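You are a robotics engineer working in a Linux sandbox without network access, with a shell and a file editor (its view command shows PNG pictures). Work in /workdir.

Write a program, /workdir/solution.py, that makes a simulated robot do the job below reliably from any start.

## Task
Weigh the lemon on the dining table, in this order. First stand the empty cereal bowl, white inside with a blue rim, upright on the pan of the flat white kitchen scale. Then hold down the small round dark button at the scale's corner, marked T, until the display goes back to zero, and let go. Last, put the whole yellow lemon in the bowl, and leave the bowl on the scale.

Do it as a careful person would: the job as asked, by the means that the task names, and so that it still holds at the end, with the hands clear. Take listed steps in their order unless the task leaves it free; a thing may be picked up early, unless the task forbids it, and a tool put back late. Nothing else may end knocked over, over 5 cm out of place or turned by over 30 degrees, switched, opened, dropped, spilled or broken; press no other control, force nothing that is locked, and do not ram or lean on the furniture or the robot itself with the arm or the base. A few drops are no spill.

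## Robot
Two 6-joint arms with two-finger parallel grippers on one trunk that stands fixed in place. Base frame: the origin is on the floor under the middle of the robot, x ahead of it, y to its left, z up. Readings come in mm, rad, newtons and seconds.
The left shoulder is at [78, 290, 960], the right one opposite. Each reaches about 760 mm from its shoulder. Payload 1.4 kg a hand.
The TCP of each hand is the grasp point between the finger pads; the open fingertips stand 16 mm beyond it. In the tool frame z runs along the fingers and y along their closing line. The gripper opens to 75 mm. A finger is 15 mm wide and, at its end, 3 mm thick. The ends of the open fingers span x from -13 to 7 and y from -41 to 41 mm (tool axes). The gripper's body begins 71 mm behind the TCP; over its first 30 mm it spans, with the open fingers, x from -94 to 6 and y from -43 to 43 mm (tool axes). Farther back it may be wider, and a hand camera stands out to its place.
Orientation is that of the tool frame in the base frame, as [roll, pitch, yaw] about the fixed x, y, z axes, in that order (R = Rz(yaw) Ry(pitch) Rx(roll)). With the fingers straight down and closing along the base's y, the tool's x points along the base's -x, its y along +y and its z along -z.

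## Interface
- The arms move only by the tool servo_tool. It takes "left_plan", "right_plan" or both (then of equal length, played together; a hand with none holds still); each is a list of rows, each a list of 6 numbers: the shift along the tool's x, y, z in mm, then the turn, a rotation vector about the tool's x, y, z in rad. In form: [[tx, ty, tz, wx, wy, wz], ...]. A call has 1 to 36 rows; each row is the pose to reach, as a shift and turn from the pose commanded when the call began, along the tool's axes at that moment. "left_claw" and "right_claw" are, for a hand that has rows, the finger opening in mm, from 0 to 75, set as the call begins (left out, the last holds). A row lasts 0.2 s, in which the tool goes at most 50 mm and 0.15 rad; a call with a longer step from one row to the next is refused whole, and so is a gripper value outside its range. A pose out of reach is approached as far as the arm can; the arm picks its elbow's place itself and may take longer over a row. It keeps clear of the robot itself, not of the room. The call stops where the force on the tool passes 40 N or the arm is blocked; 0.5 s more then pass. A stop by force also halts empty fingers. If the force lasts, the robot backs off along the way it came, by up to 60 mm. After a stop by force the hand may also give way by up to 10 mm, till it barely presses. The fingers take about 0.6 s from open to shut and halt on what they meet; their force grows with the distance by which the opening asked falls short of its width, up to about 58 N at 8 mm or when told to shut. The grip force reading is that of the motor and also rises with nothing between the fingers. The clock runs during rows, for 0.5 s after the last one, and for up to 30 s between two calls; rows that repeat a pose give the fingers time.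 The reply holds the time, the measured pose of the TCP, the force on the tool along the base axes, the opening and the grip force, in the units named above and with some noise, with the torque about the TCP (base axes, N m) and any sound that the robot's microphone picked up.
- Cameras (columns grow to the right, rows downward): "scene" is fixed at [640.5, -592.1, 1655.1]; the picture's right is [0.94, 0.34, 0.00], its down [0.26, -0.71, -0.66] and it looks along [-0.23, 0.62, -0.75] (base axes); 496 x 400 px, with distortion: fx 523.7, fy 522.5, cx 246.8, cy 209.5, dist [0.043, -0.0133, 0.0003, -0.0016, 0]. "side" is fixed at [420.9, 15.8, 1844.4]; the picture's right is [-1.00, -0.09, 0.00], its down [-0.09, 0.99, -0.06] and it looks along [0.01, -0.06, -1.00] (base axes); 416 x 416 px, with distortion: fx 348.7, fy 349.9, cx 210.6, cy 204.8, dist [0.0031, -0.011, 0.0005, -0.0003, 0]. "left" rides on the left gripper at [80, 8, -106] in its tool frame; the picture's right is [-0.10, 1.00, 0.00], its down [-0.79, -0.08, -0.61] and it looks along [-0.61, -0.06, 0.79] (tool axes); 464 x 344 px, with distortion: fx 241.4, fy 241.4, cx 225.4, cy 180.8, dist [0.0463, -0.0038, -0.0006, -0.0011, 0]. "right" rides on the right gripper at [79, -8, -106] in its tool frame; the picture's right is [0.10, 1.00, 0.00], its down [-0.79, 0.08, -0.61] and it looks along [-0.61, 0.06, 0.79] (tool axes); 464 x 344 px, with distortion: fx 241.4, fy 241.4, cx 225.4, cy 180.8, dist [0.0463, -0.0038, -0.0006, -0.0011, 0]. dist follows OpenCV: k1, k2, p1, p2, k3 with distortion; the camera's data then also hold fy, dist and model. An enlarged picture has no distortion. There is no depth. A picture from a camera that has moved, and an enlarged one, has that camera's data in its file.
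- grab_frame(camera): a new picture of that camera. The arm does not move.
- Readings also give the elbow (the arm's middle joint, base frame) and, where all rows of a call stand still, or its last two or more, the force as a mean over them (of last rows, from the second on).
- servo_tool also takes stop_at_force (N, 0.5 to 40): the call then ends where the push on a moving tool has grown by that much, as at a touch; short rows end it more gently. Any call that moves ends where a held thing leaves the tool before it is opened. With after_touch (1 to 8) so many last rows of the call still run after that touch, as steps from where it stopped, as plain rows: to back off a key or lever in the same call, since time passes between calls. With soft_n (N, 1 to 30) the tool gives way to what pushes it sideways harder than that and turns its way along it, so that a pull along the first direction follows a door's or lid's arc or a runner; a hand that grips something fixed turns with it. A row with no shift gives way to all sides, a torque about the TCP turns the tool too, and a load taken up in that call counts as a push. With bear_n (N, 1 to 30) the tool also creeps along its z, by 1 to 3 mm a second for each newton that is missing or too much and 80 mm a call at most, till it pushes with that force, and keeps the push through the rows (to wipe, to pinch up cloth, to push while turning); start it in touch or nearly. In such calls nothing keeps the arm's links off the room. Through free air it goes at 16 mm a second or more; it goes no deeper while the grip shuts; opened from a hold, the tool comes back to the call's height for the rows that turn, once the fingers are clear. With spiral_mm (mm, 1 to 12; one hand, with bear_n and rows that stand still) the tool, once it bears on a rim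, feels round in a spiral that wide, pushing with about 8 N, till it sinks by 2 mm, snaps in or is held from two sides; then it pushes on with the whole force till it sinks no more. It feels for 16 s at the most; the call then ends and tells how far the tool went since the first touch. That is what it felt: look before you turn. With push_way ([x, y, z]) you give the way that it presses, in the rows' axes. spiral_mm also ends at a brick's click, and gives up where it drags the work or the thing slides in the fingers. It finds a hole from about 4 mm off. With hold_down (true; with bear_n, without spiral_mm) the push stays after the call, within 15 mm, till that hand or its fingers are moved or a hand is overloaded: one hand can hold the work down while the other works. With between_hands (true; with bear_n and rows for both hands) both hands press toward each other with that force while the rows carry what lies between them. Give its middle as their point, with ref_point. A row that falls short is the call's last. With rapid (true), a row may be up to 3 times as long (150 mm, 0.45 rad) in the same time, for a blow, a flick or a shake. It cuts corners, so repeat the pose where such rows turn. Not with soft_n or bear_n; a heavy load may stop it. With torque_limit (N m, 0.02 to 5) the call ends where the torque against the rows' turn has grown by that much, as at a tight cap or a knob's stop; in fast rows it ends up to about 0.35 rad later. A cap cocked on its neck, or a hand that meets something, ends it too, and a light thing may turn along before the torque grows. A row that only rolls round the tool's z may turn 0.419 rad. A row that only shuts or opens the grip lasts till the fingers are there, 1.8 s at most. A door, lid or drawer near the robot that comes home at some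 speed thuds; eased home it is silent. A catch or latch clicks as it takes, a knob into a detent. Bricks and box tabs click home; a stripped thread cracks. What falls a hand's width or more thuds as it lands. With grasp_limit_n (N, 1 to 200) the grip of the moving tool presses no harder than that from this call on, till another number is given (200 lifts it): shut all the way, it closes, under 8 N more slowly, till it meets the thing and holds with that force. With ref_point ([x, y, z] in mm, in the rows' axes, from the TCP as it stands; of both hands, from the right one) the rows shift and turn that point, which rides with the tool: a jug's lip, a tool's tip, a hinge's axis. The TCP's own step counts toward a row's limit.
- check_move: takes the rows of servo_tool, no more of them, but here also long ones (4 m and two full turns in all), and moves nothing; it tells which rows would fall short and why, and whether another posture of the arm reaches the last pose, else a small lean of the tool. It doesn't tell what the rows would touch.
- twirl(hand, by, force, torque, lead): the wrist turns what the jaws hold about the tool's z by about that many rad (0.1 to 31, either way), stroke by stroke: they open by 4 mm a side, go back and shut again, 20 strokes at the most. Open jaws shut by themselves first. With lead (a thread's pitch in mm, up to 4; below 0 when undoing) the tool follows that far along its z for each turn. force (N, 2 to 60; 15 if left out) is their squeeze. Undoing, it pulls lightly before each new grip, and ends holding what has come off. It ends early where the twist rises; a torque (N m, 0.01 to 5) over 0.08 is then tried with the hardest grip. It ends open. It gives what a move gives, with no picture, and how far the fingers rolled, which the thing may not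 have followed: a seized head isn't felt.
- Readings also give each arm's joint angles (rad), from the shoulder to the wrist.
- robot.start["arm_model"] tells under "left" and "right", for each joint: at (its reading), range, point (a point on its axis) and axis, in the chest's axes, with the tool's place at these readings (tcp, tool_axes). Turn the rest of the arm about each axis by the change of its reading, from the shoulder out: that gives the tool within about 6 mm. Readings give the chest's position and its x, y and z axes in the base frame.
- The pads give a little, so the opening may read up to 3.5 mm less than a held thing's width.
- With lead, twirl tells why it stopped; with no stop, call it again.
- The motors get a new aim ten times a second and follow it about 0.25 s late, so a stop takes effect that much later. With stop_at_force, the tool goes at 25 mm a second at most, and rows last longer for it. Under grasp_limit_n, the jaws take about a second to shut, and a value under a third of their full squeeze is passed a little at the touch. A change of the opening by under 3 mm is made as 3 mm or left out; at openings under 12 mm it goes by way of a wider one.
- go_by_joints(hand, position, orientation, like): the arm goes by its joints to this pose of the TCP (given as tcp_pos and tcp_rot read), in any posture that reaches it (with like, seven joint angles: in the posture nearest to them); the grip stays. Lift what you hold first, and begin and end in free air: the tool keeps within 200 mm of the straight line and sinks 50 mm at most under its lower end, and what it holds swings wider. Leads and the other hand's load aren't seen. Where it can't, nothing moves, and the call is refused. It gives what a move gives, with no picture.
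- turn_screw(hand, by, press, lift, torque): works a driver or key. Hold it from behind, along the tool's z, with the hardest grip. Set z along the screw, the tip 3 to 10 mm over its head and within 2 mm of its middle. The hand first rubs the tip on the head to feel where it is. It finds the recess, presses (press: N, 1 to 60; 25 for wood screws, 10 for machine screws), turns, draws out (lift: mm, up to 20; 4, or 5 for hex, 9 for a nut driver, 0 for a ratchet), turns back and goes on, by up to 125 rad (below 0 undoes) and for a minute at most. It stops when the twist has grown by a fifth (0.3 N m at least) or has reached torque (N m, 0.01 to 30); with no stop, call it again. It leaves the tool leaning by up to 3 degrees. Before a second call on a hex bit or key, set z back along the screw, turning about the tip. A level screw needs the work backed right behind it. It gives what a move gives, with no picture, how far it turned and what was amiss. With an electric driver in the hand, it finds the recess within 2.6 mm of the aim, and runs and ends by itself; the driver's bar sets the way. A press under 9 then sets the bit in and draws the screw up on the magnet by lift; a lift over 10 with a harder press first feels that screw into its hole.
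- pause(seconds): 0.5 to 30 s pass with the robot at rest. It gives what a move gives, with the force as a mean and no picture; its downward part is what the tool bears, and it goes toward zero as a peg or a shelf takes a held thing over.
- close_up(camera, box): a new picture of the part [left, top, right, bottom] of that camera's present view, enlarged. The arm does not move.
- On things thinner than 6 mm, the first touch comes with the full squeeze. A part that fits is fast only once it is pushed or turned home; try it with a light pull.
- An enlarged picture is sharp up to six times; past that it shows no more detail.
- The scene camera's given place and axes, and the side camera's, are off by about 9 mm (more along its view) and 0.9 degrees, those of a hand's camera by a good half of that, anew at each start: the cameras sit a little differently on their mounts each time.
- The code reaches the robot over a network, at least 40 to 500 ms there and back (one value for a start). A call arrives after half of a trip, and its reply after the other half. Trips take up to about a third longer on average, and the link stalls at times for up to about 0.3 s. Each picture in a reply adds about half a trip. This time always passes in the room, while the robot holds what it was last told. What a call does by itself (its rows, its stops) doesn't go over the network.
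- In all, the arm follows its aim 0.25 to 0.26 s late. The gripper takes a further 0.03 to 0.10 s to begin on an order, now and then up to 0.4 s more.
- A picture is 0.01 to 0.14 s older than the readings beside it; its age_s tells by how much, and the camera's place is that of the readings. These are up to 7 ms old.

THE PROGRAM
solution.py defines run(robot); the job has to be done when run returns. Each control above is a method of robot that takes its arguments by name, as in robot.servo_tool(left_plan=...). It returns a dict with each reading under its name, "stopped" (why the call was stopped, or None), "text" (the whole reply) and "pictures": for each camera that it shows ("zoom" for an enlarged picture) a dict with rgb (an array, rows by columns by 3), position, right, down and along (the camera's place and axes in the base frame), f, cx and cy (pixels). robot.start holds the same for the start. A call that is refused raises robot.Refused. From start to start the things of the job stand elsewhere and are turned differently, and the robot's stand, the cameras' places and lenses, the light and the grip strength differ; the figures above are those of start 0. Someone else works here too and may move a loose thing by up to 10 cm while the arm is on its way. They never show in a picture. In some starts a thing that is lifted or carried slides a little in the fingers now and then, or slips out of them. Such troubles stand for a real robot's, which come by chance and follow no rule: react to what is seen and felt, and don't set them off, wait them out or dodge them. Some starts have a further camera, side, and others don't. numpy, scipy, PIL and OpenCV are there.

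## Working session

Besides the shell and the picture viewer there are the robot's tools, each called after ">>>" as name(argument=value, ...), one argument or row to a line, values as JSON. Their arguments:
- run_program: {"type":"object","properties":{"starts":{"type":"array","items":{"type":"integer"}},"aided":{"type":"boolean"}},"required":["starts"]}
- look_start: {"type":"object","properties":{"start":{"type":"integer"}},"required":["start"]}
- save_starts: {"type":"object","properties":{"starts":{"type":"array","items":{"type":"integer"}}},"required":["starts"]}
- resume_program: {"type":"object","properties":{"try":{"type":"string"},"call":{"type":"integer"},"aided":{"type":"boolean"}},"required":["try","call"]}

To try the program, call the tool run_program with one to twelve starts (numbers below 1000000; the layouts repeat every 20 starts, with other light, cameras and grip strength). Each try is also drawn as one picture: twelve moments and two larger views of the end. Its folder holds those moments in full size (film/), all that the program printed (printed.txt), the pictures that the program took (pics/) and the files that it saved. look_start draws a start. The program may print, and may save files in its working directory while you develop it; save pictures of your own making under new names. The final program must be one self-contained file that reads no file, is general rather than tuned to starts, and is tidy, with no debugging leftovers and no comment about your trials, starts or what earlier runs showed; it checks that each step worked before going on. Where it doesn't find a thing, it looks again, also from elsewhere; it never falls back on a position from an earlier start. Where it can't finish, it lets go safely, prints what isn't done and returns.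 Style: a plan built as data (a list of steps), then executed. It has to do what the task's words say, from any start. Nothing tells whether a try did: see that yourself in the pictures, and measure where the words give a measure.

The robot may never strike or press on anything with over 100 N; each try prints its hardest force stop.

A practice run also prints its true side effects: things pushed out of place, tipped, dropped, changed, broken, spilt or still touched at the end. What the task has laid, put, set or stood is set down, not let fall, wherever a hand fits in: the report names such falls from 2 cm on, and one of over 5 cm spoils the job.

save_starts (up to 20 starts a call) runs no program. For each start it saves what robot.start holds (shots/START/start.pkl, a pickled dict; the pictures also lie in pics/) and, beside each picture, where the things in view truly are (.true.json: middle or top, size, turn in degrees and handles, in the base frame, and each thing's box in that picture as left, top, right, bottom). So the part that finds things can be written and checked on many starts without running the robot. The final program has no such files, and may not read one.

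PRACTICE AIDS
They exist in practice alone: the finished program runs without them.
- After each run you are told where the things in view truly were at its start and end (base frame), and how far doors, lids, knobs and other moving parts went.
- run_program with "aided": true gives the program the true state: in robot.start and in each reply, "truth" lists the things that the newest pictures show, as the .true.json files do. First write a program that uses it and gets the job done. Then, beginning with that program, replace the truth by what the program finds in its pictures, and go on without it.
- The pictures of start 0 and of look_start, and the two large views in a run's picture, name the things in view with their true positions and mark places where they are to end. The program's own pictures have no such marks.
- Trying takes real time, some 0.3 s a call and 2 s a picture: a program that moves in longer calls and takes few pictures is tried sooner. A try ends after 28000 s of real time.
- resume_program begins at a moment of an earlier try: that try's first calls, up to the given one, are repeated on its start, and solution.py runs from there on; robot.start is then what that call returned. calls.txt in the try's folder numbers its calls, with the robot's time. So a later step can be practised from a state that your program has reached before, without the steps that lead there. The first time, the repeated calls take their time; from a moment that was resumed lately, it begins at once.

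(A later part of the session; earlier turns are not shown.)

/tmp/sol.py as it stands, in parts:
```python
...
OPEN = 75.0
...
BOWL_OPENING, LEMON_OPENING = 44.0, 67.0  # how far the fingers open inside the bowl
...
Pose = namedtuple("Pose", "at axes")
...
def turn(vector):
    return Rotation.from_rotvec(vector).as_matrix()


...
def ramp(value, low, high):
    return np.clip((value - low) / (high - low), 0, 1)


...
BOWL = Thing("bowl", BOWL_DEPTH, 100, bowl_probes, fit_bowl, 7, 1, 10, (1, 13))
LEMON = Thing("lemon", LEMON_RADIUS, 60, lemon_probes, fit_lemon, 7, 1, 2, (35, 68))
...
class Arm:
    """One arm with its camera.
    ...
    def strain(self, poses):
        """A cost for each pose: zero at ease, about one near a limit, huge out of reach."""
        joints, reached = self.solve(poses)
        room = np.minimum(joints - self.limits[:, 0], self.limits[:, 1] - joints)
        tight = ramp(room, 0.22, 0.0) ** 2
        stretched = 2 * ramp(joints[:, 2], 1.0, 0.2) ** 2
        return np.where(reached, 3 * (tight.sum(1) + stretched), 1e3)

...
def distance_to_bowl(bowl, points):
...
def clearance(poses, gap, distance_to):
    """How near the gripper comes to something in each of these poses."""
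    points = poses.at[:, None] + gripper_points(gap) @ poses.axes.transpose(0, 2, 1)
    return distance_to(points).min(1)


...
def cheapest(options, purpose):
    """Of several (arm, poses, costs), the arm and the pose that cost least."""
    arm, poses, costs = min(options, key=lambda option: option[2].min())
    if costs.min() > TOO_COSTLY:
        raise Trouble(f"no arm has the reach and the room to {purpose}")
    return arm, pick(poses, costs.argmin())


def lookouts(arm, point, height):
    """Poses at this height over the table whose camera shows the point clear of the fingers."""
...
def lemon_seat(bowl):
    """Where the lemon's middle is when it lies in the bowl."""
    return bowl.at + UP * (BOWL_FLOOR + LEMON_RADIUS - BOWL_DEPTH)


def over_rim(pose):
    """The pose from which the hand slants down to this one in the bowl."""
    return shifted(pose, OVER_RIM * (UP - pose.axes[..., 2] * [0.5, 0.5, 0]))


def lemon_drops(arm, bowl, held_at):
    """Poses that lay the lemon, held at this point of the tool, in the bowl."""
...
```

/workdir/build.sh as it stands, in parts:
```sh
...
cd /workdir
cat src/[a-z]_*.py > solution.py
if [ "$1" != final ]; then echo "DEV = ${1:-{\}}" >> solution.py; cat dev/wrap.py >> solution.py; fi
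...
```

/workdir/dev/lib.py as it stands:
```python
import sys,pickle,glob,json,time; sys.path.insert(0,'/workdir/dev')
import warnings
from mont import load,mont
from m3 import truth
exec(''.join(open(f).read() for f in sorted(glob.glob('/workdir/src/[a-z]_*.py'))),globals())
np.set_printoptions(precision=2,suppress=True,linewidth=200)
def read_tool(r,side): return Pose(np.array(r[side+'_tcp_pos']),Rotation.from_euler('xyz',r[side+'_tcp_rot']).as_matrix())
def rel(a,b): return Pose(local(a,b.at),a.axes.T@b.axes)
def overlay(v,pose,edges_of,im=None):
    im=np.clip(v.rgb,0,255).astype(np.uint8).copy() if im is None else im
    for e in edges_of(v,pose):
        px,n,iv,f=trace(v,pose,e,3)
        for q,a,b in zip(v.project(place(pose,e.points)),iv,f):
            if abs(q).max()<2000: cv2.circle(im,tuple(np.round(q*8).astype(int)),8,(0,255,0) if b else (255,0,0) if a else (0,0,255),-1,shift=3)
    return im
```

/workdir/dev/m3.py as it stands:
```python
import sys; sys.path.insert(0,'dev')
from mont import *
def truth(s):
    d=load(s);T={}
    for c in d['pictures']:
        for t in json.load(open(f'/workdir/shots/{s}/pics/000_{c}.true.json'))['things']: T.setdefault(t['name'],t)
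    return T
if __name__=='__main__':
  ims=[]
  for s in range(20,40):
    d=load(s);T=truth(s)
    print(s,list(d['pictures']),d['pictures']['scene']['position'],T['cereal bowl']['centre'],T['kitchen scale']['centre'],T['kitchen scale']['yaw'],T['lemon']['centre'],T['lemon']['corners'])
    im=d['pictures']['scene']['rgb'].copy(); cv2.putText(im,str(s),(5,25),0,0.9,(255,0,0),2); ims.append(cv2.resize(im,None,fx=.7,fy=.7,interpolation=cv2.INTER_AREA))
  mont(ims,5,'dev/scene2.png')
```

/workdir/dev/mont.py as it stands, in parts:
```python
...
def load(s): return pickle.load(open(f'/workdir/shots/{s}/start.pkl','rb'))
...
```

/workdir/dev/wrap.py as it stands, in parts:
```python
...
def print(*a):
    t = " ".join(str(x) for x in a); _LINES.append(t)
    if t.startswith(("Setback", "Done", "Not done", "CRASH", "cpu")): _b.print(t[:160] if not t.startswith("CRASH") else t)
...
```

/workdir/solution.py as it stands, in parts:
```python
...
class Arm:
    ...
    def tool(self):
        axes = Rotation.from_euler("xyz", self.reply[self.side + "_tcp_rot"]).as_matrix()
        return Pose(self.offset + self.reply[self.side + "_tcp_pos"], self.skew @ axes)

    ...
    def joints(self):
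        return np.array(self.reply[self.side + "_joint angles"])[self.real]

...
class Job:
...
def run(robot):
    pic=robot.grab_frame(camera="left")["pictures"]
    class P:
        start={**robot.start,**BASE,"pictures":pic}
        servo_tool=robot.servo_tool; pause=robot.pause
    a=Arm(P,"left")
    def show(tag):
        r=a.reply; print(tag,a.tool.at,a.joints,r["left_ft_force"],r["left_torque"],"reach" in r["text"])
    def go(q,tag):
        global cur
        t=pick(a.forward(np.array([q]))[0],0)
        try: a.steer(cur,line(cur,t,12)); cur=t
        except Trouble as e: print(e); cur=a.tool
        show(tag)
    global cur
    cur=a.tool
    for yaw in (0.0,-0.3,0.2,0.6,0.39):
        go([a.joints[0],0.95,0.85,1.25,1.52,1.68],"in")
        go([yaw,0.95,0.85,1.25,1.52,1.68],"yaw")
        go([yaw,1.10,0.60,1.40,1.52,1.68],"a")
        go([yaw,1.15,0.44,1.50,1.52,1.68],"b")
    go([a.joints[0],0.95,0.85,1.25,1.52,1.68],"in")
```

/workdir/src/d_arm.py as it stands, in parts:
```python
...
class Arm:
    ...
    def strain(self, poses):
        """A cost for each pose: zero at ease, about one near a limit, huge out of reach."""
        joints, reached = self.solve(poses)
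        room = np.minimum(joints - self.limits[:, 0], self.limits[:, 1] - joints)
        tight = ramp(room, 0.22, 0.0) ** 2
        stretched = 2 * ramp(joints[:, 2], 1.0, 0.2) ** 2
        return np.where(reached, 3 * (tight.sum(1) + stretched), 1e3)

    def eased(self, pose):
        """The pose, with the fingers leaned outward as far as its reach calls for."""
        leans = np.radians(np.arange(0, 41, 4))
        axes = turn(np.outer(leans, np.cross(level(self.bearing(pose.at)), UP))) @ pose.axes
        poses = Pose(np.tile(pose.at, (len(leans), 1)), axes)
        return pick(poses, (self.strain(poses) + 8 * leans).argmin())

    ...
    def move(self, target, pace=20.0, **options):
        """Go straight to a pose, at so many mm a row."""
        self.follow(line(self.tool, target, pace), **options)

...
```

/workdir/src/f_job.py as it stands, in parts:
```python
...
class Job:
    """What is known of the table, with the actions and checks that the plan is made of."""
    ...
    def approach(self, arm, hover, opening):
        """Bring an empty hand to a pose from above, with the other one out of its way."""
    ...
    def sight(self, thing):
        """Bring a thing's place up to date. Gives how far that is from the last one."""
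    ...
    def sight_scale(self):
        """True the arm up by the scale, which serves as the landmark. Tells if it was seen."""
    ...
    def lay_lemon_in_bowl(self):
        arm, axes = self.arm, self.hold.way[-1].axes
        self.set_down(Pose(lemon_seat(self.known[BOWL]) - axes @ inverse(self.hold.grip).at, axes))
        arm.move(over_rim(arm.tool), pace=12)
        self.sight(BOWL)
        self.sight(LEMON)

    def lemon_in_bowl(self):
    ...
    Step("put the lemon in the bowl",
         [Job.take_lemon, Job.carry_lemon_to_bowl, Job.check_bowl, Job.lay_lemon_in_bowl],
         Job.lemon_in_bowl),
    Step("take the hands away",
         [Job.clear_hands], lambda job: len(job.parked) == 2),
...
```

```bash
cd /workdir && python - <<'E'
s=open('solution.py').read()
i=s.index('    for yaw in (0.0,-0.3')
s=s[:i]+'''    go([a.joints[0],0.95,0.85,1.25,1.52,1.68],"in")
    for roll in (1.68,0.8,0.0,-1.68):
        print("roll",roll)
        go([0,0.85,0.95,1.25,1.52,roll],"in")
        for sh,el,wr in ((0.8,0.85,1.5),(0.95,0.65,1.5),(1.1,0.44,1.5),(1.1,0.44,1.35),(1.1,0.44,1.1),(0.85,0.95,1.25)):
            go([0,sh,el,wr,1.52,roll],f"{sh} {el} {wr}")
'''
s=s.replace('''print(tag,a.tool.at,a.joints,r["left_ft_force"],r["left_torque"],"reach" in r["text"])''','''print(tag,a.joints[1:4],r["left_ft_force"][0],r["left_torque"][1],"reach" in r["text"] or "")''')
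open('solution.py','w').write(s)
E
```

```text
(no output)
```

>>> resume_program(
  try="017_start119",
  call=79,
  aided=true,
)

```text
start 119: the program ran to its end; ended at 195 s after 30 calls; force stops 1, the hardest at 40 N; side effects: lemon is still touched; picture: runs/021_start119/film.png
truly, at the start (base frame, mm): cereal bowl middle [593.0, -250.0, 781.0], turned 115.0 degrees; kitchen scale pan top [518.0, 60.0, 768.0], turned -90.0 degrees; kitchen scale tare button middle [414.0, 5.0, 769.0], slid to -0.0 (shut 0.0, open 2.0); lemon middle [388.0, 193.0, 777.0]; kitchen scale middle [500.0, 60.0, 759.0], turned -90.0 degrees
truly, at the end (base frame, mm): cereal bowl middle [521.0, 64.0, 799.0], turned 143.0 degrees; kitchen scale pan top [518.0, 60.0, 768.0], turned -90.0 degrees; kitchen scale tare button middle [414.0, 5.0, 769.0], slid to -0.0 (shut 0.0, open 2.0); lemon middle [559.0, 325.0, 893.0]; slate mat middle [607.0, 426.0, 753.0], turned 178.0 degrees; sponge middle [790.0, 278.0, 766.0]; juice glass middle [776.0, 168.0, 793.0], turned 180.0 degrees; kitchen scale middle [500.0, 60.0, 759.0], turned -90.0 degrees; nut cracker middle [918.0, 379.0, 791.0], turned 88.0 degrees; orange half middle [924.0, 214.0, 777.0], turned 180.0 degrees; fruit plate middle [958.0, 213.0, 761.0], turned 180.0 degrees; nut tray middle [951.0, 493.0, 761.0], turned 178.0 degrees
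truly, parts that move: kitchen scale tare button slides from 0 (shut) to 2 (open) mm: -0 at the start, -0 to -0 on the way, -0 at the end; citrus press ram slides from 0 (shut) to 85 (open) mm: -0 at the start, -0 to -0 on the way, -0 at the end; citrus press lever turns from 0 (shut) to 110 (open) degrees: -0 at the start, -0 to -0 on the way, -0 at the end
in [0.96 0.84 1.27] 11.8 0.02 
roll 1.68
in [0.85 0.94 1.27] 8.3 0.0 
0.8 0.85 1.5 [0.82 0.84 1.46] -3.5 -0.44 
0.95 0.65 1.5 [0.95 0.65 1.42] -9.4 -0.68 
1.1 0.44 1.5 [1.11 0.46 1.34] 2.9 -1.2 
1.1 0.44 1.35 [1.1  0.43 1.31] -15.2 -0.6 
the left arm stopped in row 2 (left hand): the force on the tool passed its limit at 40 N (the readings are from after the stop); the commanded pose is now the measured one
1.1 0.44 1.1 [1.14 0.45 1.31] 12.1 0.09 
0.85 0.95 1.25 [0.84 0.93 1.25] 10.6 0.05 
roll 0.8
in [0.84 0.95 1.24] -3.9 -0.03 
0.8 0.85 1.5 [0.77 0.89 1.46] -1.7 -0.04 
0.95 0.65 1.5 [0.91 0.67 1.43] 2.9 -0.25 
1.1 0.44 1.5 [1.06 0.46 1.34] -13.8 -1.06 
1.1 0.44 1.35 [1.08 0.44 1.33] -1.2 -0.1 
1.1 0.44 1.1 [1.08 0.44 1.1 ] -4.2 -0.02 
0.85 0.95 1.25 [0.84 0.95 1.24] 8.6 0.01 
roll 0.0
in [0.84 0.96 1.23] 6.4 0.0 
0.8 0.85 1.5 [0.79 0.87 1.46] 4.3 -0.04 
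0.95 0.65 1.5 [0.91 0.67 1.43] -8.6 -0.38 
1.1 0.44 1.5 [1.05 0.48 1.35] -13.8 -0.88 
1.1 0.44 1.35 [1.11 0.42 1.31] 8.9 -0.17 
1.1 0.44 1.1 [1.07 0.48 1.08] 8.3 0.09 
0.85 0.95 1.25 [0.84 0.96 1.23] 12.8 0.06 
roll -1.68
in [0.84 0.95 1.24] 7.8 -0.02 
0.8 0.85 1.5 [0.78 0.88 1.46] 11.0 0.0 
0.95 0.65 1.5 [0.92 0.65 1.42] -12.3 -0.54 
1.1 0.44 1.5 [1.06 0.47 1.34] -13.2 -1.11 
1.1 0.44 1.35 [1.09 0.44 1.33] 7.9 0.02 
1.1 0.44 1.1 [1.08 0.47 1.09] 3.6 0.0 
0.85 0.95 1.25 [0.84 0.96 1.23] 8.6 0.03
```

```bash
cd /workdir && python - <<'E'
import pickle,numpy as np,glob,re,collections
np.set_printoptions(precision=2,suppress=True,linewidth=200)
out=collections.defaultdict(list)
for run in sorted(glob.glob('runs/01[2-7]_start*')):
    try: L=pickle.load(open(run+'/log.pkl','rb'))
    except Exception as e: continue
    act={};cur=None
    for l in open(run+'/detail.txt'):
        if l.startswith('=='): cur=l[3:].strip()
        m=re.match(r'\s+(\d+) ',l)
        if m: act[int(m.group(1))]=cur
    worst={}
    for n,(name,kw,r) in enumerate(L):
        if name!='servo_tool' or 'refused' in r: continue
        s='left' if 'left_plan' in kw else 'right'
        q=np.array(r[s+'_joint angles'])[[0,1,3,4,5,6]]
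        k=act[n]
        if k not in worst or q[2]<worst[k][0]: worst[k]=(q[2],q[3],np.linalg.norm(r[s+'_torque']),run[5:],n)
    for k,v in worst.items(): out[k].append(v)
for k,v in out.items():
    v.sort(); print(k,len(v),'n<0.7:',sum(x[0]<0.7 for x in v))
    print('    ',[f"{a:.2f}/{b:.2f}/{t:.1f} {r}" for a,b,t,r,n in v[:7]])
E
cat dev/t_plan.py | head -70; cat dev/t_mc.py | head -80
```

```text
survey 48 n<0.7: 0
     ['0.91/1.28/0.1 014_start87', '0.93/1.19/0.0 016_start88', '0.94/1.26/0.0 014_start95', '1.18/1.26/0.0 014_start81', '1.21/1.24/0.1 014_start88', '1.28/1.05/0.1 012_start66', '1.91/1.12/0.0 016_start85']
take_bowl 48 n<0.7: 1
     ['0.69/0.82/0.1 017_start8', '0.76/1.04/0.1 017_start123', '0.76/1.06/0.0 013_start103', '0.78/1.04/0.1 012_start63', '0.90/1.02/0.1 017_start117', '0.91/1.02/0.1 017_start113', '0.91/1.11/0.0 017_start118']
stand_bowl_on_pan 48 n<0.7: 8
     ['0.53/1.00/0.2 013_start100', '0.55/0.98/0.2 017_start8', '0.56/1.06/0.2 012_start60', '0.62/0.92/0.2 013_start108', '0.66/0.93/0.2 014_start88', '0.67/0.93/0.1 012_start72', '0.70/0.90/0.2 012_start68']
touch_button 48 n<0.7: 0
     ['0.72/0.98/0.0 017_start125', '0.76/1.31/0.0 017_start113', '0.79/1.08/0.0 013_start100', '0.80/1.28/0.0 017_start115', '0.81/1.29/0.1 012_start76', '0.82/0.94/0.1 016_start85', '0.83/1.26/0.0 016_start96']
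hold_button 48 n<0.7: 0
     ['0.81/1.00/0.1 012_start68', '0.84/0.97/0.1 013_start108', '0.85/0.98/0.1 013_start111', '0.87/0.95/0.0 013_start100', '0.88/1.01/0.1 013_start110', '0.92/1.11/0.0 016_start96', '0.92/0.77/0.0 017_start125']
take_lemon 48 n<0.7: 0
     ['0.75/1.24/0.1 013_start110', '0.77/1.20/0.1 012_start68', '0.81/1.11/0.1 013_start111', '0.81/1.26/0.0 015_start84', '0.83/1.15/0.1 013_start108', '0.84/1.10/0.1 012_start71', '0.85/0.88/0.0 017_start11']
carry_lemon_to_bowl 48 n<0.7: 1
     ['0.63/1.39/0.2 017_start119', '0.77/0.81/0.1 012_start72', '0.78/0.67/0.1 012_start74', '0.78/0.80/0.1 017_start112', '0.81/0.96/0.1 017_start11', '0.81/0.99/0.1 014_start87', '0.82/0.96/0.1 013_start111']
lay_lemon_in_bowl 48 n<0.7: 5
     ['0.43/1.31/1.5 017_start119', '0.56/0.80/0.1 012_start72', '0.61/0.63/0.1 012_start74', '0.63/0.76/0.1 017_start112', '0.65/0.58/0.0 017_start114', '0.71/0.59/0.1 012_start66', '0.72/0.57/0.1 015_start86']
clear_hands 45 n<0.7: 0
     ['0.91/0.77/0.1 012_start72', '0.93/0.76/0.1 017_start112', '0.95/0.84/0.1 017_start113', '0.95/0.90/0.1 014_start95', '0.95/0.92/0.1 017_start116', '0.98/1.23/0.1 012_start69', '0.98/0.61/0.1 017_start114']
check_bowl 4 n<0.7: 0
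     ['0.86/0.62/0.1 015_start86', '0.99/0.62/0.0 015_start91', '1.06/0.67/0.0 015_start84', '1.10/0.70/0.1 015_start82']
check_display 4 n<0.7: 0
     ['0.90/1.23/0.1 016_start96', '1.05/0.89/0.0 016_start85', '1.41/0.82/0.0 016_start93', '1.49/0.65/0.1 016_start88']
from lib import *
class R: pass
rng=np.random.default_rng(1)
for s in range(20):
    d=load(s);T=truth(s);r=R();r.start=d
    arms=[Arm(r,x) for x in('left','right')]
    if len(sys.argv)>1:
        for a in arms: a.skew=turn(np.radians(rng.normal(0,3,3))); a.offset=rng.normal(0,11,3)*[1,1,.5]
    scale=Pose(np.array(T['kitchen scale']['centre'])+UP*9,np.eye(3)); bowl=Pose(np.array(T['cereal bowl']['centre'])+UP*28,np.eye(3)); lemon=Pose(np.array(T['lemon']['centre']),np.eye(3))
    goal=place(scale,PAN)+UP*59; on=Pose(goal,np.eye(3))
    def desc(opts,alt=None):
        try: a,p=cheapest(opts,'x')
        except Trouble: return 'NONE',arms[0],arms[0].tool
        q=a.solve(p)[0][0]; q2=a.solve(alt(p))[0][0]
        return f"{a.side[0]} c{min(o[2].min() for o in opts):.1f} ln{np.degrees(np.arccos(-p.axes[2,2])):.0f} e{min(q[2],q2[2]):.2f} w{max(q[3],q2[3]):.2f}",a,p
    t0=time.time()
    tab=lambda P: np.minimum(P[...,2]-750,distance_to_scale(scale,P))
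    b,a,pp=desc([bowl_grasps(a,bowl,scale,tab) for a in arms],lambda p:backed(p,HOVER)); t1=time.time()
    grip=compose(inverse(bowl),pp)
    bd,a,pp=desc([bowl_drops(a,grip,scale)],lambda p:shifted(p,UP*CARRY)); short=length(compose(pp,inverse(grip)).at-goal); on=Pose(compose(pp,inverse(grip)).at,np.eye(3))
    p,a,pp=desc([button_presses(a,scale,on) for a in arms],lambda p:shifted(p,UP*BUTTON_HOVER)); cl=clearance(pick(pp,None),0,lambda P:distance_to_bowl(on,P))
    dd=lambda P:np.minimum(tab(P),distance_to_bowl(on,P))
    l,a,pp=desc([lemon_grasps(a,lemon,on,dd) for a in arms],lambda p:backed(p,HOVER)); cl2=clearance(pick(pp,None),75,dd)
    dr,a,pp=desc([lemon_drops(a,on,LEMON_PAD)],over_rim); cl3=clearance(line(pp,over_rim(pp),5),67,lambda P:distance_to_bowl(on,P)).min()
    print(s,goal[:2],'B',b,'>',bd,round(short),'| T',p,cl.round(),'| L',l,cl2.round(),'| D',dr,cl3.round())
from lib import *
class R: pass
rng=np.random.default_rng(int(sys.argv[1]))
d=load(0);r=R();r.start=d
for it in range(150):
    arms=[Arm(r,x) for x in('left','right')]
    for a in arms: a.skew=turn(np.radians(rng.normal(0,2.5,3))); a.offset=rng.normal(0,11,3)*[1,1,.5]
    s=rng.integers(20); T=truth(s)
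    sc=np.array(T['kitchen scale']['centre']); scale=Pose(sc+UP*9,np.eye(3))
    while 1:
        b=sc*[1,1,0]+[rng.uniform(-90,95),rng.uniform(-340,-175),809]; l=sc*[1,1,0]+[rng.uniform(-125,40),rng.uniform(118,285),777]
        if it%2: b=b+level(rng.uniform(0,6.3))*rng.uniform(50,100)
        else: l=l+level(rng.uniform(0,6.3))*rng.uniform(50,100)
        if distance_to_scale(scale,b*[1,1,0]+[0,0,760])>60 and distance_to_scale(scale,l*[1,1,0]+[0,0,760])>30 and min(b[0]-30,l[0])>sc[0]-125: break
    bowl=Pose(b,np.eye(3)); lemon=Pose(l,turn(UP*rng.uniform(0,3.2)))
    goal=place(scale,PAN)+UP*59; on=Pose(goal,np.eye(3))
    worst=[0]
    def desc(opts,alt=None):
        c=min(o[2].min() for o in opts); worst[0]=max(worst[0],c)
        try: a,p=cheapest(opts,'x')
        except Trouble: return f'NONE {c:.0f}',arms[0],arms[0].tool
        q=a.solve(p)[0][0]; q2=a.solve(alt(p))[0][0]
        return f"{a.side[0]} c{c:.1f} ln{np.degrees(np.arccos(-p.axes[2,2])):.0f} e{min(q[2],q2[2]):.2f} w{max(q[3],q2[3]):.2f}",a,p
    tab=lambda P: np.minimum(P[...,2]-750,distance_to_scale(scale,P))
    B,a,pp=desc([bowl_grasps(a,bowl,scale,tab) for a in arms],lambda p:backed(p,HOVER))
    dd=lambda P:np.minimum(tab(P),distance_to_bowl(on,P))
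    Lm,a,pp=desc([lemon_grasps(a,lemon,on,dd) for a in arms],lambda p:backed(p,HOVER)); cl2=clearance(pick(pp,None),75,dd)
    if worst[0]>11: print(sc[:2],'bowl',b[:2].round(),B,'| lemon',l[:2].round(),Lm,cl2.round())
```

```bash
cd /workdir && ls dev; cat dev/lib.py; python - <<'E'
import pickle,sys,cv2,json,numpy as np
sys.path.insert(0,'/tmp')
from sol import *
np.set_printoptions(precision=1,suppress=True,linewidth=200)
L=pickle.load(open('runs/017_start119/log.pkl','rb'))
class Rb: start=L[0][2]
a=Arm(Rb,'left'); a.reply=L[76][2]
a.skew=turn(np.radians([3.4,1.1,-3.1])); a.offset=np.array([-13.5,1.6,-0.4])
bowl=Pose(np.array([502.4,54.6,827.8]),np.eye(3))
_,poses,c=lemon_drops(a,bowl,np.array([-5,-0.3,2.1]))
print(c.reshape(21,10)[::2,:7])
print(a.strain(over_rim(poses)).reshape(21,10)[::2,:7])
print(clearance(poses,LEMON_OPENING,lambda p:distance_to_bowl(bowl,p)).reshape(21,10)[::2,:7])
E
```

```text
audit.py
col.py
explib.py
feat.py
kin.py
left.png
lib.py
m2.py
m3.py
meas.py
mont.py
right.png
scene0.png
scene1.png
scene2.png
sh.py
show.png
show.py
side.png
t1.py
t54.py
t55.py
t_apex.py
t_dims.py
t_disp.py
t_fixed.py
t_hand.py
t_k.py
t_k2.py
t_k3.py
t_mc.py
t_other.py
t_plan.py
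t_rank.py
t_reach.py
wrap.py
import sys,pickle,glob,json,time; sys.path.insert(0,'/workdir/dev')
import warnings
from mont import load,mont
from m3 import truth
exec(''.join(open(f).read() for f in sorted(glob.glob('/workdir/src/[a-z]_*.py'))),globals())
np.set_printoptions(precision=2,suppress=True,linewidth=200)
def read_tool(r,side): return Pose(np.array(r[side+'_tcp_pos']),Rotation.from_euler('xyz',r[side+'_tcp_rot']).as_matrix())
def rel(a,b): return Pose(local(a,b.at),a.axes.T@b.axes)
def overlay(v,pose,edges_of,im=None):
    im=np.clip(v.rgb,0,255).astype(np.uint8).copy() if im is None else im
    for e in edges_of(v,pose):
        px,n,iv,f=trace(v,pose,e,3)
        for q,a,b in zip(v.project(place(pose,e.points)),iv,f):
            if abs(q).max()<2000: cv2.circle(im,tuple(np.round(q*8).astype(int)),8,(0,255,0) if b else (255,0,0) if a else (0,0,255),-1,shift=3)
    return im
[[   2.7    2.9    5.4    8.4    7.5    9.2    9.5]
 [1002.2    2.8    4.4    6.7    8.9    8.3    9.4]
 [1004.5    4.     3.4    4.5    6.8    8.6    9.5]
 [2001.7   10.8    3.5    3.9    5.1    8.2    8.4]
 [2001.8 1004.2    3.7    3.5    4.     4.7    7.2]
 [2001.9 1004.7    3.6    2.9    3.2    3.4    3.6]
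 [2002.  1004.5    3.8    3.5    3.9    4.6    7. ]
 [2002.1 1003.8    3.8    4.1    5.2    8.1    8.6]
 [1008.6    5.2    3.8    4.8    6.9    9.4    9.9]
 [1003.3    3.5    4.8    7.     9.4    8.8   10.2]
 [   4.5    3.4    5.8    8.7    8.7    9.7   10.1]]
[[   1.2    0.     0.     0.     0.     0.     0. ]
 [1000.     0.3    0.     0.     0.     0.     0. ]
 [1000.     1.3    0.     0.     0.     0.     0. ]
 [1000.     7.5    0.2    0.     0.     0.     0. ]
 [1000.  1000.     0.6    0.     0.     0.     0. ]
 [1000.  1000.     0.8    0.     0.     0.     0. ]
 [1000.  1000.     0.7    0.     0.     0.     0. ]
 [1000.  1000.     0.3    0.     0.     0.     0. ]
 [1000.     1.9    0.1    0.     0.     0.     0. ]
 [1000.     0.5    0.     0.     0.     0.     0. ]
 [   2.2    0.     0.     0.     0.     0.     0. ]]
[[ 7.3  4.9  1.4 -1.7 -0.4 -2.  -1.9]
 [ 7.3  5.7  2.9  0.3 -1.9 -0.9 -1.8]
 [ 7.3  5.9  4.8  3.4  0.6 -1.2 -1.9]
 [ 7.3  6.1  5.1  4.3  2.8 -0.8 -0.7]
 [ 7.3  6.5  5.7  5.1  4.6  3.7  0.6]
 [ 7.3  6.9  6.6  6.4  6.2  6.   5.9]
 [ 7.3  6.9  6.2  5.6  5.1  4.2  1.1]
 [ 7.3  6.6  5.6  4.8  3.4 -0.2 -0.5]
 [ 7.3  6.4  5.3  3.9  1.1 -1.4 -1.7]
 [ 7.3  6.2  3.4  0.8 -1.6 -0.7 -1.9]
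 [ 7.3  5.3  1.9 -1.2 -1.  -1.7 -1.9]]
```

```bash
cd /workdir && cp -r src src_v3 && (cd dev && python t_plan.py > /tmp/plan_before.txt) && python - <<'E'
import re
p='src/d_arm.py'; s=open(p).read()
old='''        room = np.minimum(joints - self.limits[:, 0], self.limits[:, 1] - joints)
        tight = ramp(room, 0.22, 0.0) ** 2
        stretched = 2 * ramp(joints[:, 2], 1.0, 0.2) ** 2
        return np.where(reached, 3 * (tight.sum(1) + stretched), 1e3)
'''
new='''        stretch = ramp(joints[:, 2], 1.0, 0.2)
        room = np.minimum(joints - self.limits[:, 0], self.limits[:, 1] - joints)
        room[:, 3] -= 0.3 * stretch  # on a straight arm, a few mm take a wide turn of the wrist
        tight = ramp(room, 0.22, 0.0) ** 2
        return np.where(reached, 3 * tight.sum(1) + 6 * stretch ** 2, 1e3)
'''
assert old in s; open(p,'w').write(s.replace(old,new))
p='src/f_job.py'; s=open(p).read()
old='''        arm.move(over_rim(arm.tool), pace=12)
        self.sight(BOWL)
        self.sight(LEMON)
'''
new='''        arm.move(arm.eased(over_rim(arm.tool)), pace=12)

    def check_lemon(self):
        """Step back for a view of the scale, the bowl on it and the lemon in that."""
        options = lookouts(self.arm, lemon_seat(self.known[BOWL]), 160)
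        self.approach(*cheapest([options], "look into the bowl"), OPEN)
        self.sight_scale()
        self.sight(BOWL)
        self.sight(LEMON)
'''
assert old in s; s=s.replace(old,new)
old='''         [Job.take_lemon, Job.carry_lemon_to_bowl, Job.check_bowl, Job.lay_lemon_in_bowl],
         Job.lemon_in_bowl),
'''
new='''         [Job.take_lemon, Job.carry_lemon_to_bowl, Job.check_bowl, Job.lay_lemon_in_bowl,
          Job.check_lemon], Job.lemon_in_bowl),
'''
assert old in s; s=s.replace(old,new)
open(p,'w').write(s)
E
(cd dev && python t_plan.py > /tmp/plan_after.txt); diff /tmp/plan_before.txt /tmp/plan_after.txt; ./build.sh; cat dev/audit.py
```

```text
10c10
< 9 [518. 110.] B r c-0.3 ln19 e2.08 w0.54 > r c0.0 ln19 e1.13 w0.77 0 | T r c0.4 ln5 e1.05 w1.07 [21.] | L l c2.1 ln5 e0.88 w1.22 [13.] | D l c1.8 ln0 e0.81 w1.35 12.0
---
> 9 [518. 110.] B r c-0.3 ln19 e2.08 w0.54 > r c0.0 ln19 e1.13 w0.77 0 | T r c0.4 ln5 e1.05 w1.07 [21.] | L l c2.2 ln5 e0.88 w1.22 [13.] | D l c1.9 ln10 e0.85 w1.17 11.0
1566 solution.py
import sys,glob,re,pickle,numpy as np
for run in sorted(glob.glob(f'/workdir/runs/{sys.argv[1]}*')):
    t=open(run+'/detail.txt').read()
    F=np.array([[float(x) for x in m.split()] for m in re.findall(r' F\[([^\]]*)\]',t)])
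    print(run[14:],'reach',t.count('out of reach'),'Fmax',np.abs(F).max(0),'disp',re.findall(r'display: (\w+)',t),'none',re.findall(r'seek: (\w+) None',t),'clicks',t.count('click'),'thud',t.count('thud'),'steps',len(re.findall('^== ',t,re.M)),'trueups',t.count('true_up'), 'uncal',t.count('False'))
```

>>> run_program(
  starts=[119,19,39,9,29,12,14,6,11,0,8,15],
  aided=true,
)

```text
start 119: the program ran to its end; ended at 150 s after 94 calls; force stops 0; side effects: none; picture: runs/022_start119/film.png
truly, at the start (base frame, mm): cereal bowl middle [593.0, -250.0, 781.0], turned 115.0 degrees; kitchen scale pan top [518.0, 60.0, 768.0], turned -90.0 degrees; kitchen scale tare button middle [414.0, 5.0, 769.0], slid to -0.0 (shut 0.0, open 2.0); lemon middle [388.0, 193.0, 777.0]; kitchen scale middle [500.0, 60.0, 759.0], turned -90.0 degrees
truly, at the end (base frame, mm): cereal bowl middle [520.0, 62.0, 799.0], turned 141.0 degrees; kitchen scale pan top [518.0, 60.0, 768.0], turned -90.0 degrees; kitchen scale tare button middle [414.0, 5.0, 769.0], slid to -0.0 (shut 0.0, open 2.0); lemon middle [530.0, 53.0, 802.0]; slate mat middle [607.0, 426.0, 753.0], turned 178.0 degrees; kitchen scale middle [500.0, 60.0, 759.0], turned -90.0 degrees
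truly, parts that move: kitchen scale tare button slides from 0 (shut) to 2 (open) mm: -0 at the start, -0 to 2 on the way, -0 at the end
Done: the lemon is being weighed.
cpu 7.9 calls 95

start 19: the program ran to its end; ended at 151 s after 90 calls; force stops 0; side effects: none; picture: runs/022_start19/film.png
truly, at the start (base frame, mm): cereal bowl middle [593.0, -250.0, 781.0], turned 115.0 degrees; kitchen scale pan top [518.0, 60.0, 768.0], turned -90.0 degrees; kitchen scale tare button middle [414.0, 5.0, 769.0], slid to -0.0 (shut 0.0, open 2.0); lemon middle [388.0, 193.0, 777.0]; kitchen scale middle [500.0, 60.0, 759.0], turned -90.0 degrees
truly, at the end (base frame, mm): cereal bowl middle [520.0, 63.0, 799.0], turned 140.0 degrees; kitchen scale pan top [518.0, 60.0, 768.0], turned -90.0 degrees; kitchen scale tare button middle [414.0, 5.0, 769.0], slid to -0.0 (shut 0.0, open 2.0); lemon middle [522.0, 56.0, 802.0]; slate mat middle [607.0, 426.0, 753.0], turned 178.0 degrees; kitchen scale middle [500.0, 60.0, 759.0], turned -90.0 degrees
truly, parts that move: kitchen scale tare button slides from 0 (shut) to 2 (open) mm: -0 at the start, -0 to 2 on the way, -0 at the end
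Done: the lemon is being weighed.
cpu 6.0 calls 91

start 39: the program ran to its end; ended at 137 s after 90 calls; force stops 0; side effects: none; picture: runs/022_start39/film.png
truly, at the start (base frame, mm): cereal bowl middle [593.0, -250.0, 781.0], turned 115.0 degrees; kitchen scale pan top [518.0, 60.0, 768.0], turned -90.0 degrees; kitchen scale tare button middle [414.0, 5.0, 769.0], slid to -0.0 (shut 0.0, open 2.0); lemon middle [388.0, 193.0, 777.0]; kitchen scale middle [500.0, 60.0, 759.0], turned -90.0 degrees
truly, at the end (base frame, mm): cereal bowl middle [520.0, 62.0, 799.0], turned 137.0 degrees; kitchen scale pan top [518.0, 60.0, 768.0], turned -90.0 degrees; kitchen scale tare button middle [414.0, 5.0, 769.0], slid to -0.0 (shut 0.0, open 2.0); lemon middle [521.0, 62.0, 802.0]; slate mat middle [607.0, 426.0, 753.0], turned 178.0 degrees; kitchen scale middle [500.0, 60.0, 759.0], turned -90.0 degrees
truly, parts that move: kitchen scale tare button slides from 0 (shut) to 2 (open) mm: -0 at the start, -0 to 2 on the way, -0 at the end
Done: the lemon is being weighed.
cpu 8.0 calls 91

start 9: the program ran to its end; ended at 164 s after 89 calls; force stops 0; side effects: none; picture: runs/022_start9/film.png
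truly, at the start (base frame, mm): cereal bowl middle [524.0, -225.0, 781.0], turned 83.0 degrees; kitchen scale pan top [518.0, 110.0, 768.0], turned -90.0 degrees; kitchen scale tare button middle [414.0, 55.0, 769.0], slid to -0.0 (shut 0.0, open 2.0); lemon middle [535.0, 264.0, 777.0]; kitchen scale middle [500.0, 110.0, 759.0], turned -90.0 degrees
truly, at the end (base frame, mm): cereal bowl middle [515.0, 108.0, 799.0], turned 109.0 degrees; kitchen scale pan top [518.0, 110.0, 768.0], turned -90.0 degrees; kitchen scale tare button middle [414.0, 55.0, 769.0], slid to -0.0 (shut 0.0, open 2.0); lemon middle [515.0, 100.0, 802.0]; kitchen scale middle [500.0, 110.0, 759.0], turned -90.0 degrees; slate mat middle [607.0, 476.0, 753.0], turned 178.0 degrees
truly, parts that move: kitchen scale tare button slides from 0 (shut) to 2 (open) mm: -0 at the start, -0 to 2 on the way, -0 at the end; nut cracker lever turns from -65 (shut) to 6 (open) degrees: -65 at the start, -65 to -65 on the way, -65 at the end
Done: the lemon is being weighed.
cpu 6.1 calls 90

start 29: the program ran to its end; ended at 136 s after 91 calls; force stops 0; side effects: none; picture: runs/022_start29/film.png
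truly, at the start (base frame, mm): cereal bowl middle [524.0, -225.0, 781.0], turned 84.0 degrees; kitchen scale pan top [518.0, 110.0, 768.0], turned -90.0 degrees; kitchen scale tare button middle [414.0, 55.0, 769.0], slid to -0.0 (shut 0.0, open 2.0); lemon middle [535.0, 265.0, 777.0]; kitchen scale middle [500.0, 110.0, 759.0], turned -90.0 degrees
truly, at the end (base frame, mm): cereal bowl middle [521.0, 112.0, 799.0], turned 106.0 degrees; kitchen scale pan top [518.0, 110.0, 768.0], turned -90.0 degrees; kitchen scale tare button middle [414.0, 55.0, 769.0], slid to -0.0 (shut 0.0, open 2.0); lemon middle [518.0, 104.0, 802.0]; kitchen scale middle [500.0, 110.0, 759.0], turned -90.0 degrees; slate mat middle [607.0, 476.0, 753.0], turned 178.0 degrees
truly, parts that move: kitchen scale tare button slides from 0 (shut) to 2 (open) mm: -0 at the start, -0 to 2 on the way, -0 at the end; nut cracker lever turns from -65 (shut) to 6 (open) degrees: -65 at the start, -65 to -65 on the way, -65 at the end
Done: the lemon is being weighed.
cpu 7.4 calls 92

start 12: the program ran to its end; ended at 159 s after 92 calls; force stops 0; side effects: none; picture: runs/022_start12/film.png
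truly, at the start (base frame, mm): cereal bowl middle [549.0, -162.0, 781.0], turned 115.0 degrees; kitchen scale pan top [618.0, 60.0, 768.0], turned -90.0 degrees; kitchen scale tare button middle [514.0, 5.0, 769.0], slid to -0.0 (shut 0.0, open 2.0); lemon middle [518.0, 249.0, 777.0]; kitchen scale middle [600.0, 60.0, 759.0], turned -90.0 degrees
truly, at the end (base frame, mm): cereal bowl middle [619.0, 59.0, 799.0], turned 122.0 degrees; kitchen scale pan top [618.0, 60.0, 768.0], turned -90.0 degrees; kitchen scale tare button middle [514.0, 5.0, 769.0], slid to -0.0 (shut 0.0, open 2.0); lemon middle [613.0, 71.0, 802.0]
truly, parts that move: kitchen scale tare button slides from 0 (shut) to 2 (open) mm: -0 at the start, -0 to 2 on the way, -0 at the end
Done: the lemon is being weighed.
cpu 6.1 calls 93

start 14: the program ran to its end; ended at 131 s after 94 calls; force stops 0; side effects: none; picture: runs/022_start14/film.png
truly, at the start (base frame, mm): cereal bowl middle [528.0, -212.0, 781.0], turned -106.0 degrees; kitchen scale pan top [618.0, 10.0, 768.0], turned -90.0 degrees; kitchen scale tare button middle [514.0, -45.0, 769.0], slid to -0.0 (shut 0.0, open 2.0); lemon middle [505.0, 223.0, 777.0]; kitchen scale middle [600.0, 10.0, 759.0], turned -90.0 degrees
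truly, at the end (base frame, mm): cereal bowl middle [621.0, 12.0, 799.0], turned -85.0 degrees; kitchen scale pan top [618.0, 10.0, 768.0], turned -90.0 degrees; kitchen scale tare button middle [514.0, -45.0, 769.0], slid to -0.0 (shut 0.0, open 2.0); lemon middle [631.0, 0.0, 802.0]
truly, parts that move: kitchen scale tare button slides from 0 (shut) to 2 (open) mm: -0 at the start, -0 to 2 on the way, -0 at the end
Done: the lemon is being weighed.
cpu 9.5 calls 95

start 6: the program ran to its end; ended at 164 s after 94 calls; force stops 0; side effects: none; picture: runs/022_start6/film.png
truly, at the start (base frame, mm): cereal bowl middle [559.0, -202.0, 781.0], turned 115.0 degrees; kitchen scale pan top [618.0, 10.0, 768.0], turned -90.0 degrees; kitchen scale tare button middle [514.0, -45.0, 769.0], slid to -0.0 (shut 0.0, open 2.0); lemon middle [489.0, 138.0, 777.0]; kitchen scale middle [600.0, 10.0, 759.0], turned -90.0 degrees
truly, at the end (base frame, mm): cereal bowl middle [615.0, 13.0, 799.0], turned 144.0 degrees; kitchen scale pan top [618.0, 10.0, 768.0], turned -90.0 degrees; kitchen scale tare button middle [514.0, -45.0, 769.0], slid to -0.0 (shut 0.0, open 2.0); lemon middle [636.0, 4.0, 802.0]
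truly, parts that move: kitchen scale tare button slides from 0 (shut) to 2 (open) mm: -0 at the start, -0 to 2 on the way, -0 at the end
Done: the lemon is being weighed.
cpu 6.3 calls 95

start 11: the program ran to its end; ended at 174 s after 89 calls; force stops 0; side effects: none; picture: runs/022_start11/film.png
truly, at the start (base frame, mm): cereal bowl middle [647.0, -144.0, 781.0], turned -153.0 degrees; kitchen scale pan top [618.0, 60.0, 768.0], turned -90.0 degrees; kitchen scale tare button middle [514.0, 5.0, 769.0], slid to -0.0 (shut 0.0, open 2.0); lemon middle [622.0, 189.0, 777.0]; kitchen scale middle [600.0, 60.0, 759.0], turned -90.0 degrees
truly, at the end (base frame, mm): cereal bowl middle [616.0, 60.0, 799.0], turned -125.0 degrees; kitchen scale pan top [618.0, 60.0, 768.0], turned -90.0 degrees; kitchen scale tare button middle [514.0, 5.0, 769.0], slid to -0.0 (shut 0.0, open 2.0); lemon middle [623.0, 59.0, 802.0]
truly, parts that move: kitchen scale tare button slides from 0 (shut) to 2 (open) mm: -0 at the start, -0 to 2 on the way, -0 at the end; nut cracker lever turns from -65 (shut) to 6 (open) degrees: -65 at the start, -65 to -65 on the way, -65 at the end
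Done: the lemon is being weighed.
cpu 6.4 calls 90

start 0: the program ran to its end; ended at 147 s after 89 calls; force stops 0; side effects: none; picture: runs/022_start0/film.png
truly, at the start (base frame, mm): cereal bowl middle [533.0, -182.0, 781.0], turned 87.0 degrees; kitchen scale pan top [618.0, 60.0, 768.0], turned -90.0 degrees; kitchen scale tare button middle [514.0, 5.0, 769.0], slid to -0.0 (shut 0.0, open 2.0); lemon middle [515.0, 315.0, 777.0]; kitchen scale middle [600.0, 60.0, 759.0], turned -90.0 degrees
truly, at the end (base frame, mm): cereal bowl middle [622.0, 60.0, 799.0], turned 125.0 degrees; kitchen scale pan top [618.0, 60.0, 768.0], turned -90.0 degrees; kitchen scale tare button middle [514.0, 5.0, 769.0], slid to -0.0 (shut 0.0, open 2.0); lemon middle [643.0, 53.0, 802.0]
truly, parts that move: kitchen scale tare button slides from 0 (shut) to 2 (open) mm: -0 at the start, -0 to 2 on the way, -0 at the end
Done: the lemon is being weighed.
cpu 6.0 calls 90

start 8: the program ran to its end; ended at 154 s after 99 calls; force stops 0; side effects: none; picture: runs/022_start8/film.png
truly, at the start (base frame, mm): cereal bowl middle [670.0, -156.0, 781.0], turned 160.0 degrees; kitchen scale pan top [618.0, 60.0, 768.0], turned -90.0 degrees; kitchen scale tare button middle [514.0, 5.0, 769.0], slid to -0.0 (shut 0.0, open 2.0); lemon middle [514.0, 337.0, 777.0]; kitchen scale middle [600.0, 60.0, 759.0], turned -90.0 degrees
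truly, at the end (base frame, mm): cereal bowl middle [612.0, 60.0, 799.0], turned 164.0 degrees; kitchen scale pan top [618.0, 60.0, 768.0], turned -90.0 degrees; kitchen scale tare button middle [514.0, 5.0, 769.0], slid to -0.0 (shut 0.0, open 2.0); lemon middle [618.0, 62.0, 802.0]
truly, parts that move: kitchen scale tare button slides from 0 (shut) to 2 (open) mm: -0 at the start, -0 to 2 on the way, -0 at the end; nut cracker lever turns from -65 (shut) to 6 (open) degrees: -65 at the start, -65 to -65 on the way, -65 at the end
Done: the lemon is being weighed.
cpu 6.6 calls 100

start 15: the program ran to its end; ended at 130 s after 88 calls; force stops 0; side effects: none; picture: runs/022_start15/film.png
truly, at the start (base frame, mm): cereal bowl middle [472.0, -274.0, 781.0], turned 0.0 degrees; kitchen scale pan top [568.0, 60.0, 768.0], turned -90.0 degrees; kitchen scale tare button middle [464.0, 5.0, 769.0], slid to -0.0 (shut 0.0, open 2.0); lemon middle [461.0, 316.0, 777.0]; kitchen scale middle [550.0, 60.0, 759.0], turned -90.0 degrees
truly, at the end (base frame, mm): cereal bowl middle [565.0, 58.0, 799.0], turned 37.0 degrees; kitchen scale pan top [568.0, 60.0, 768.0], turned -90.0 degrees; kitchen scale tare button middle [464.0, 5.0, 769.0], slid to -0.0 (shut 0.0, open 2.0); lemon middle [580.0, 41.0, 802.0]; slate mat middle [657.0, 426.0, 753.0], turned 178.0 degrees; kitchen scale middle [550.0, 60.0, 759.0], turned -90.0 degrees
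truly, parts that move: kitchen scale tare button slides from 0 (shut) to 2 (open) mm: -0 at the start, -0 to 2 on the way, -0 at the end
Done: the lemon is being weighed.
cpu 6.3 calls 89
```

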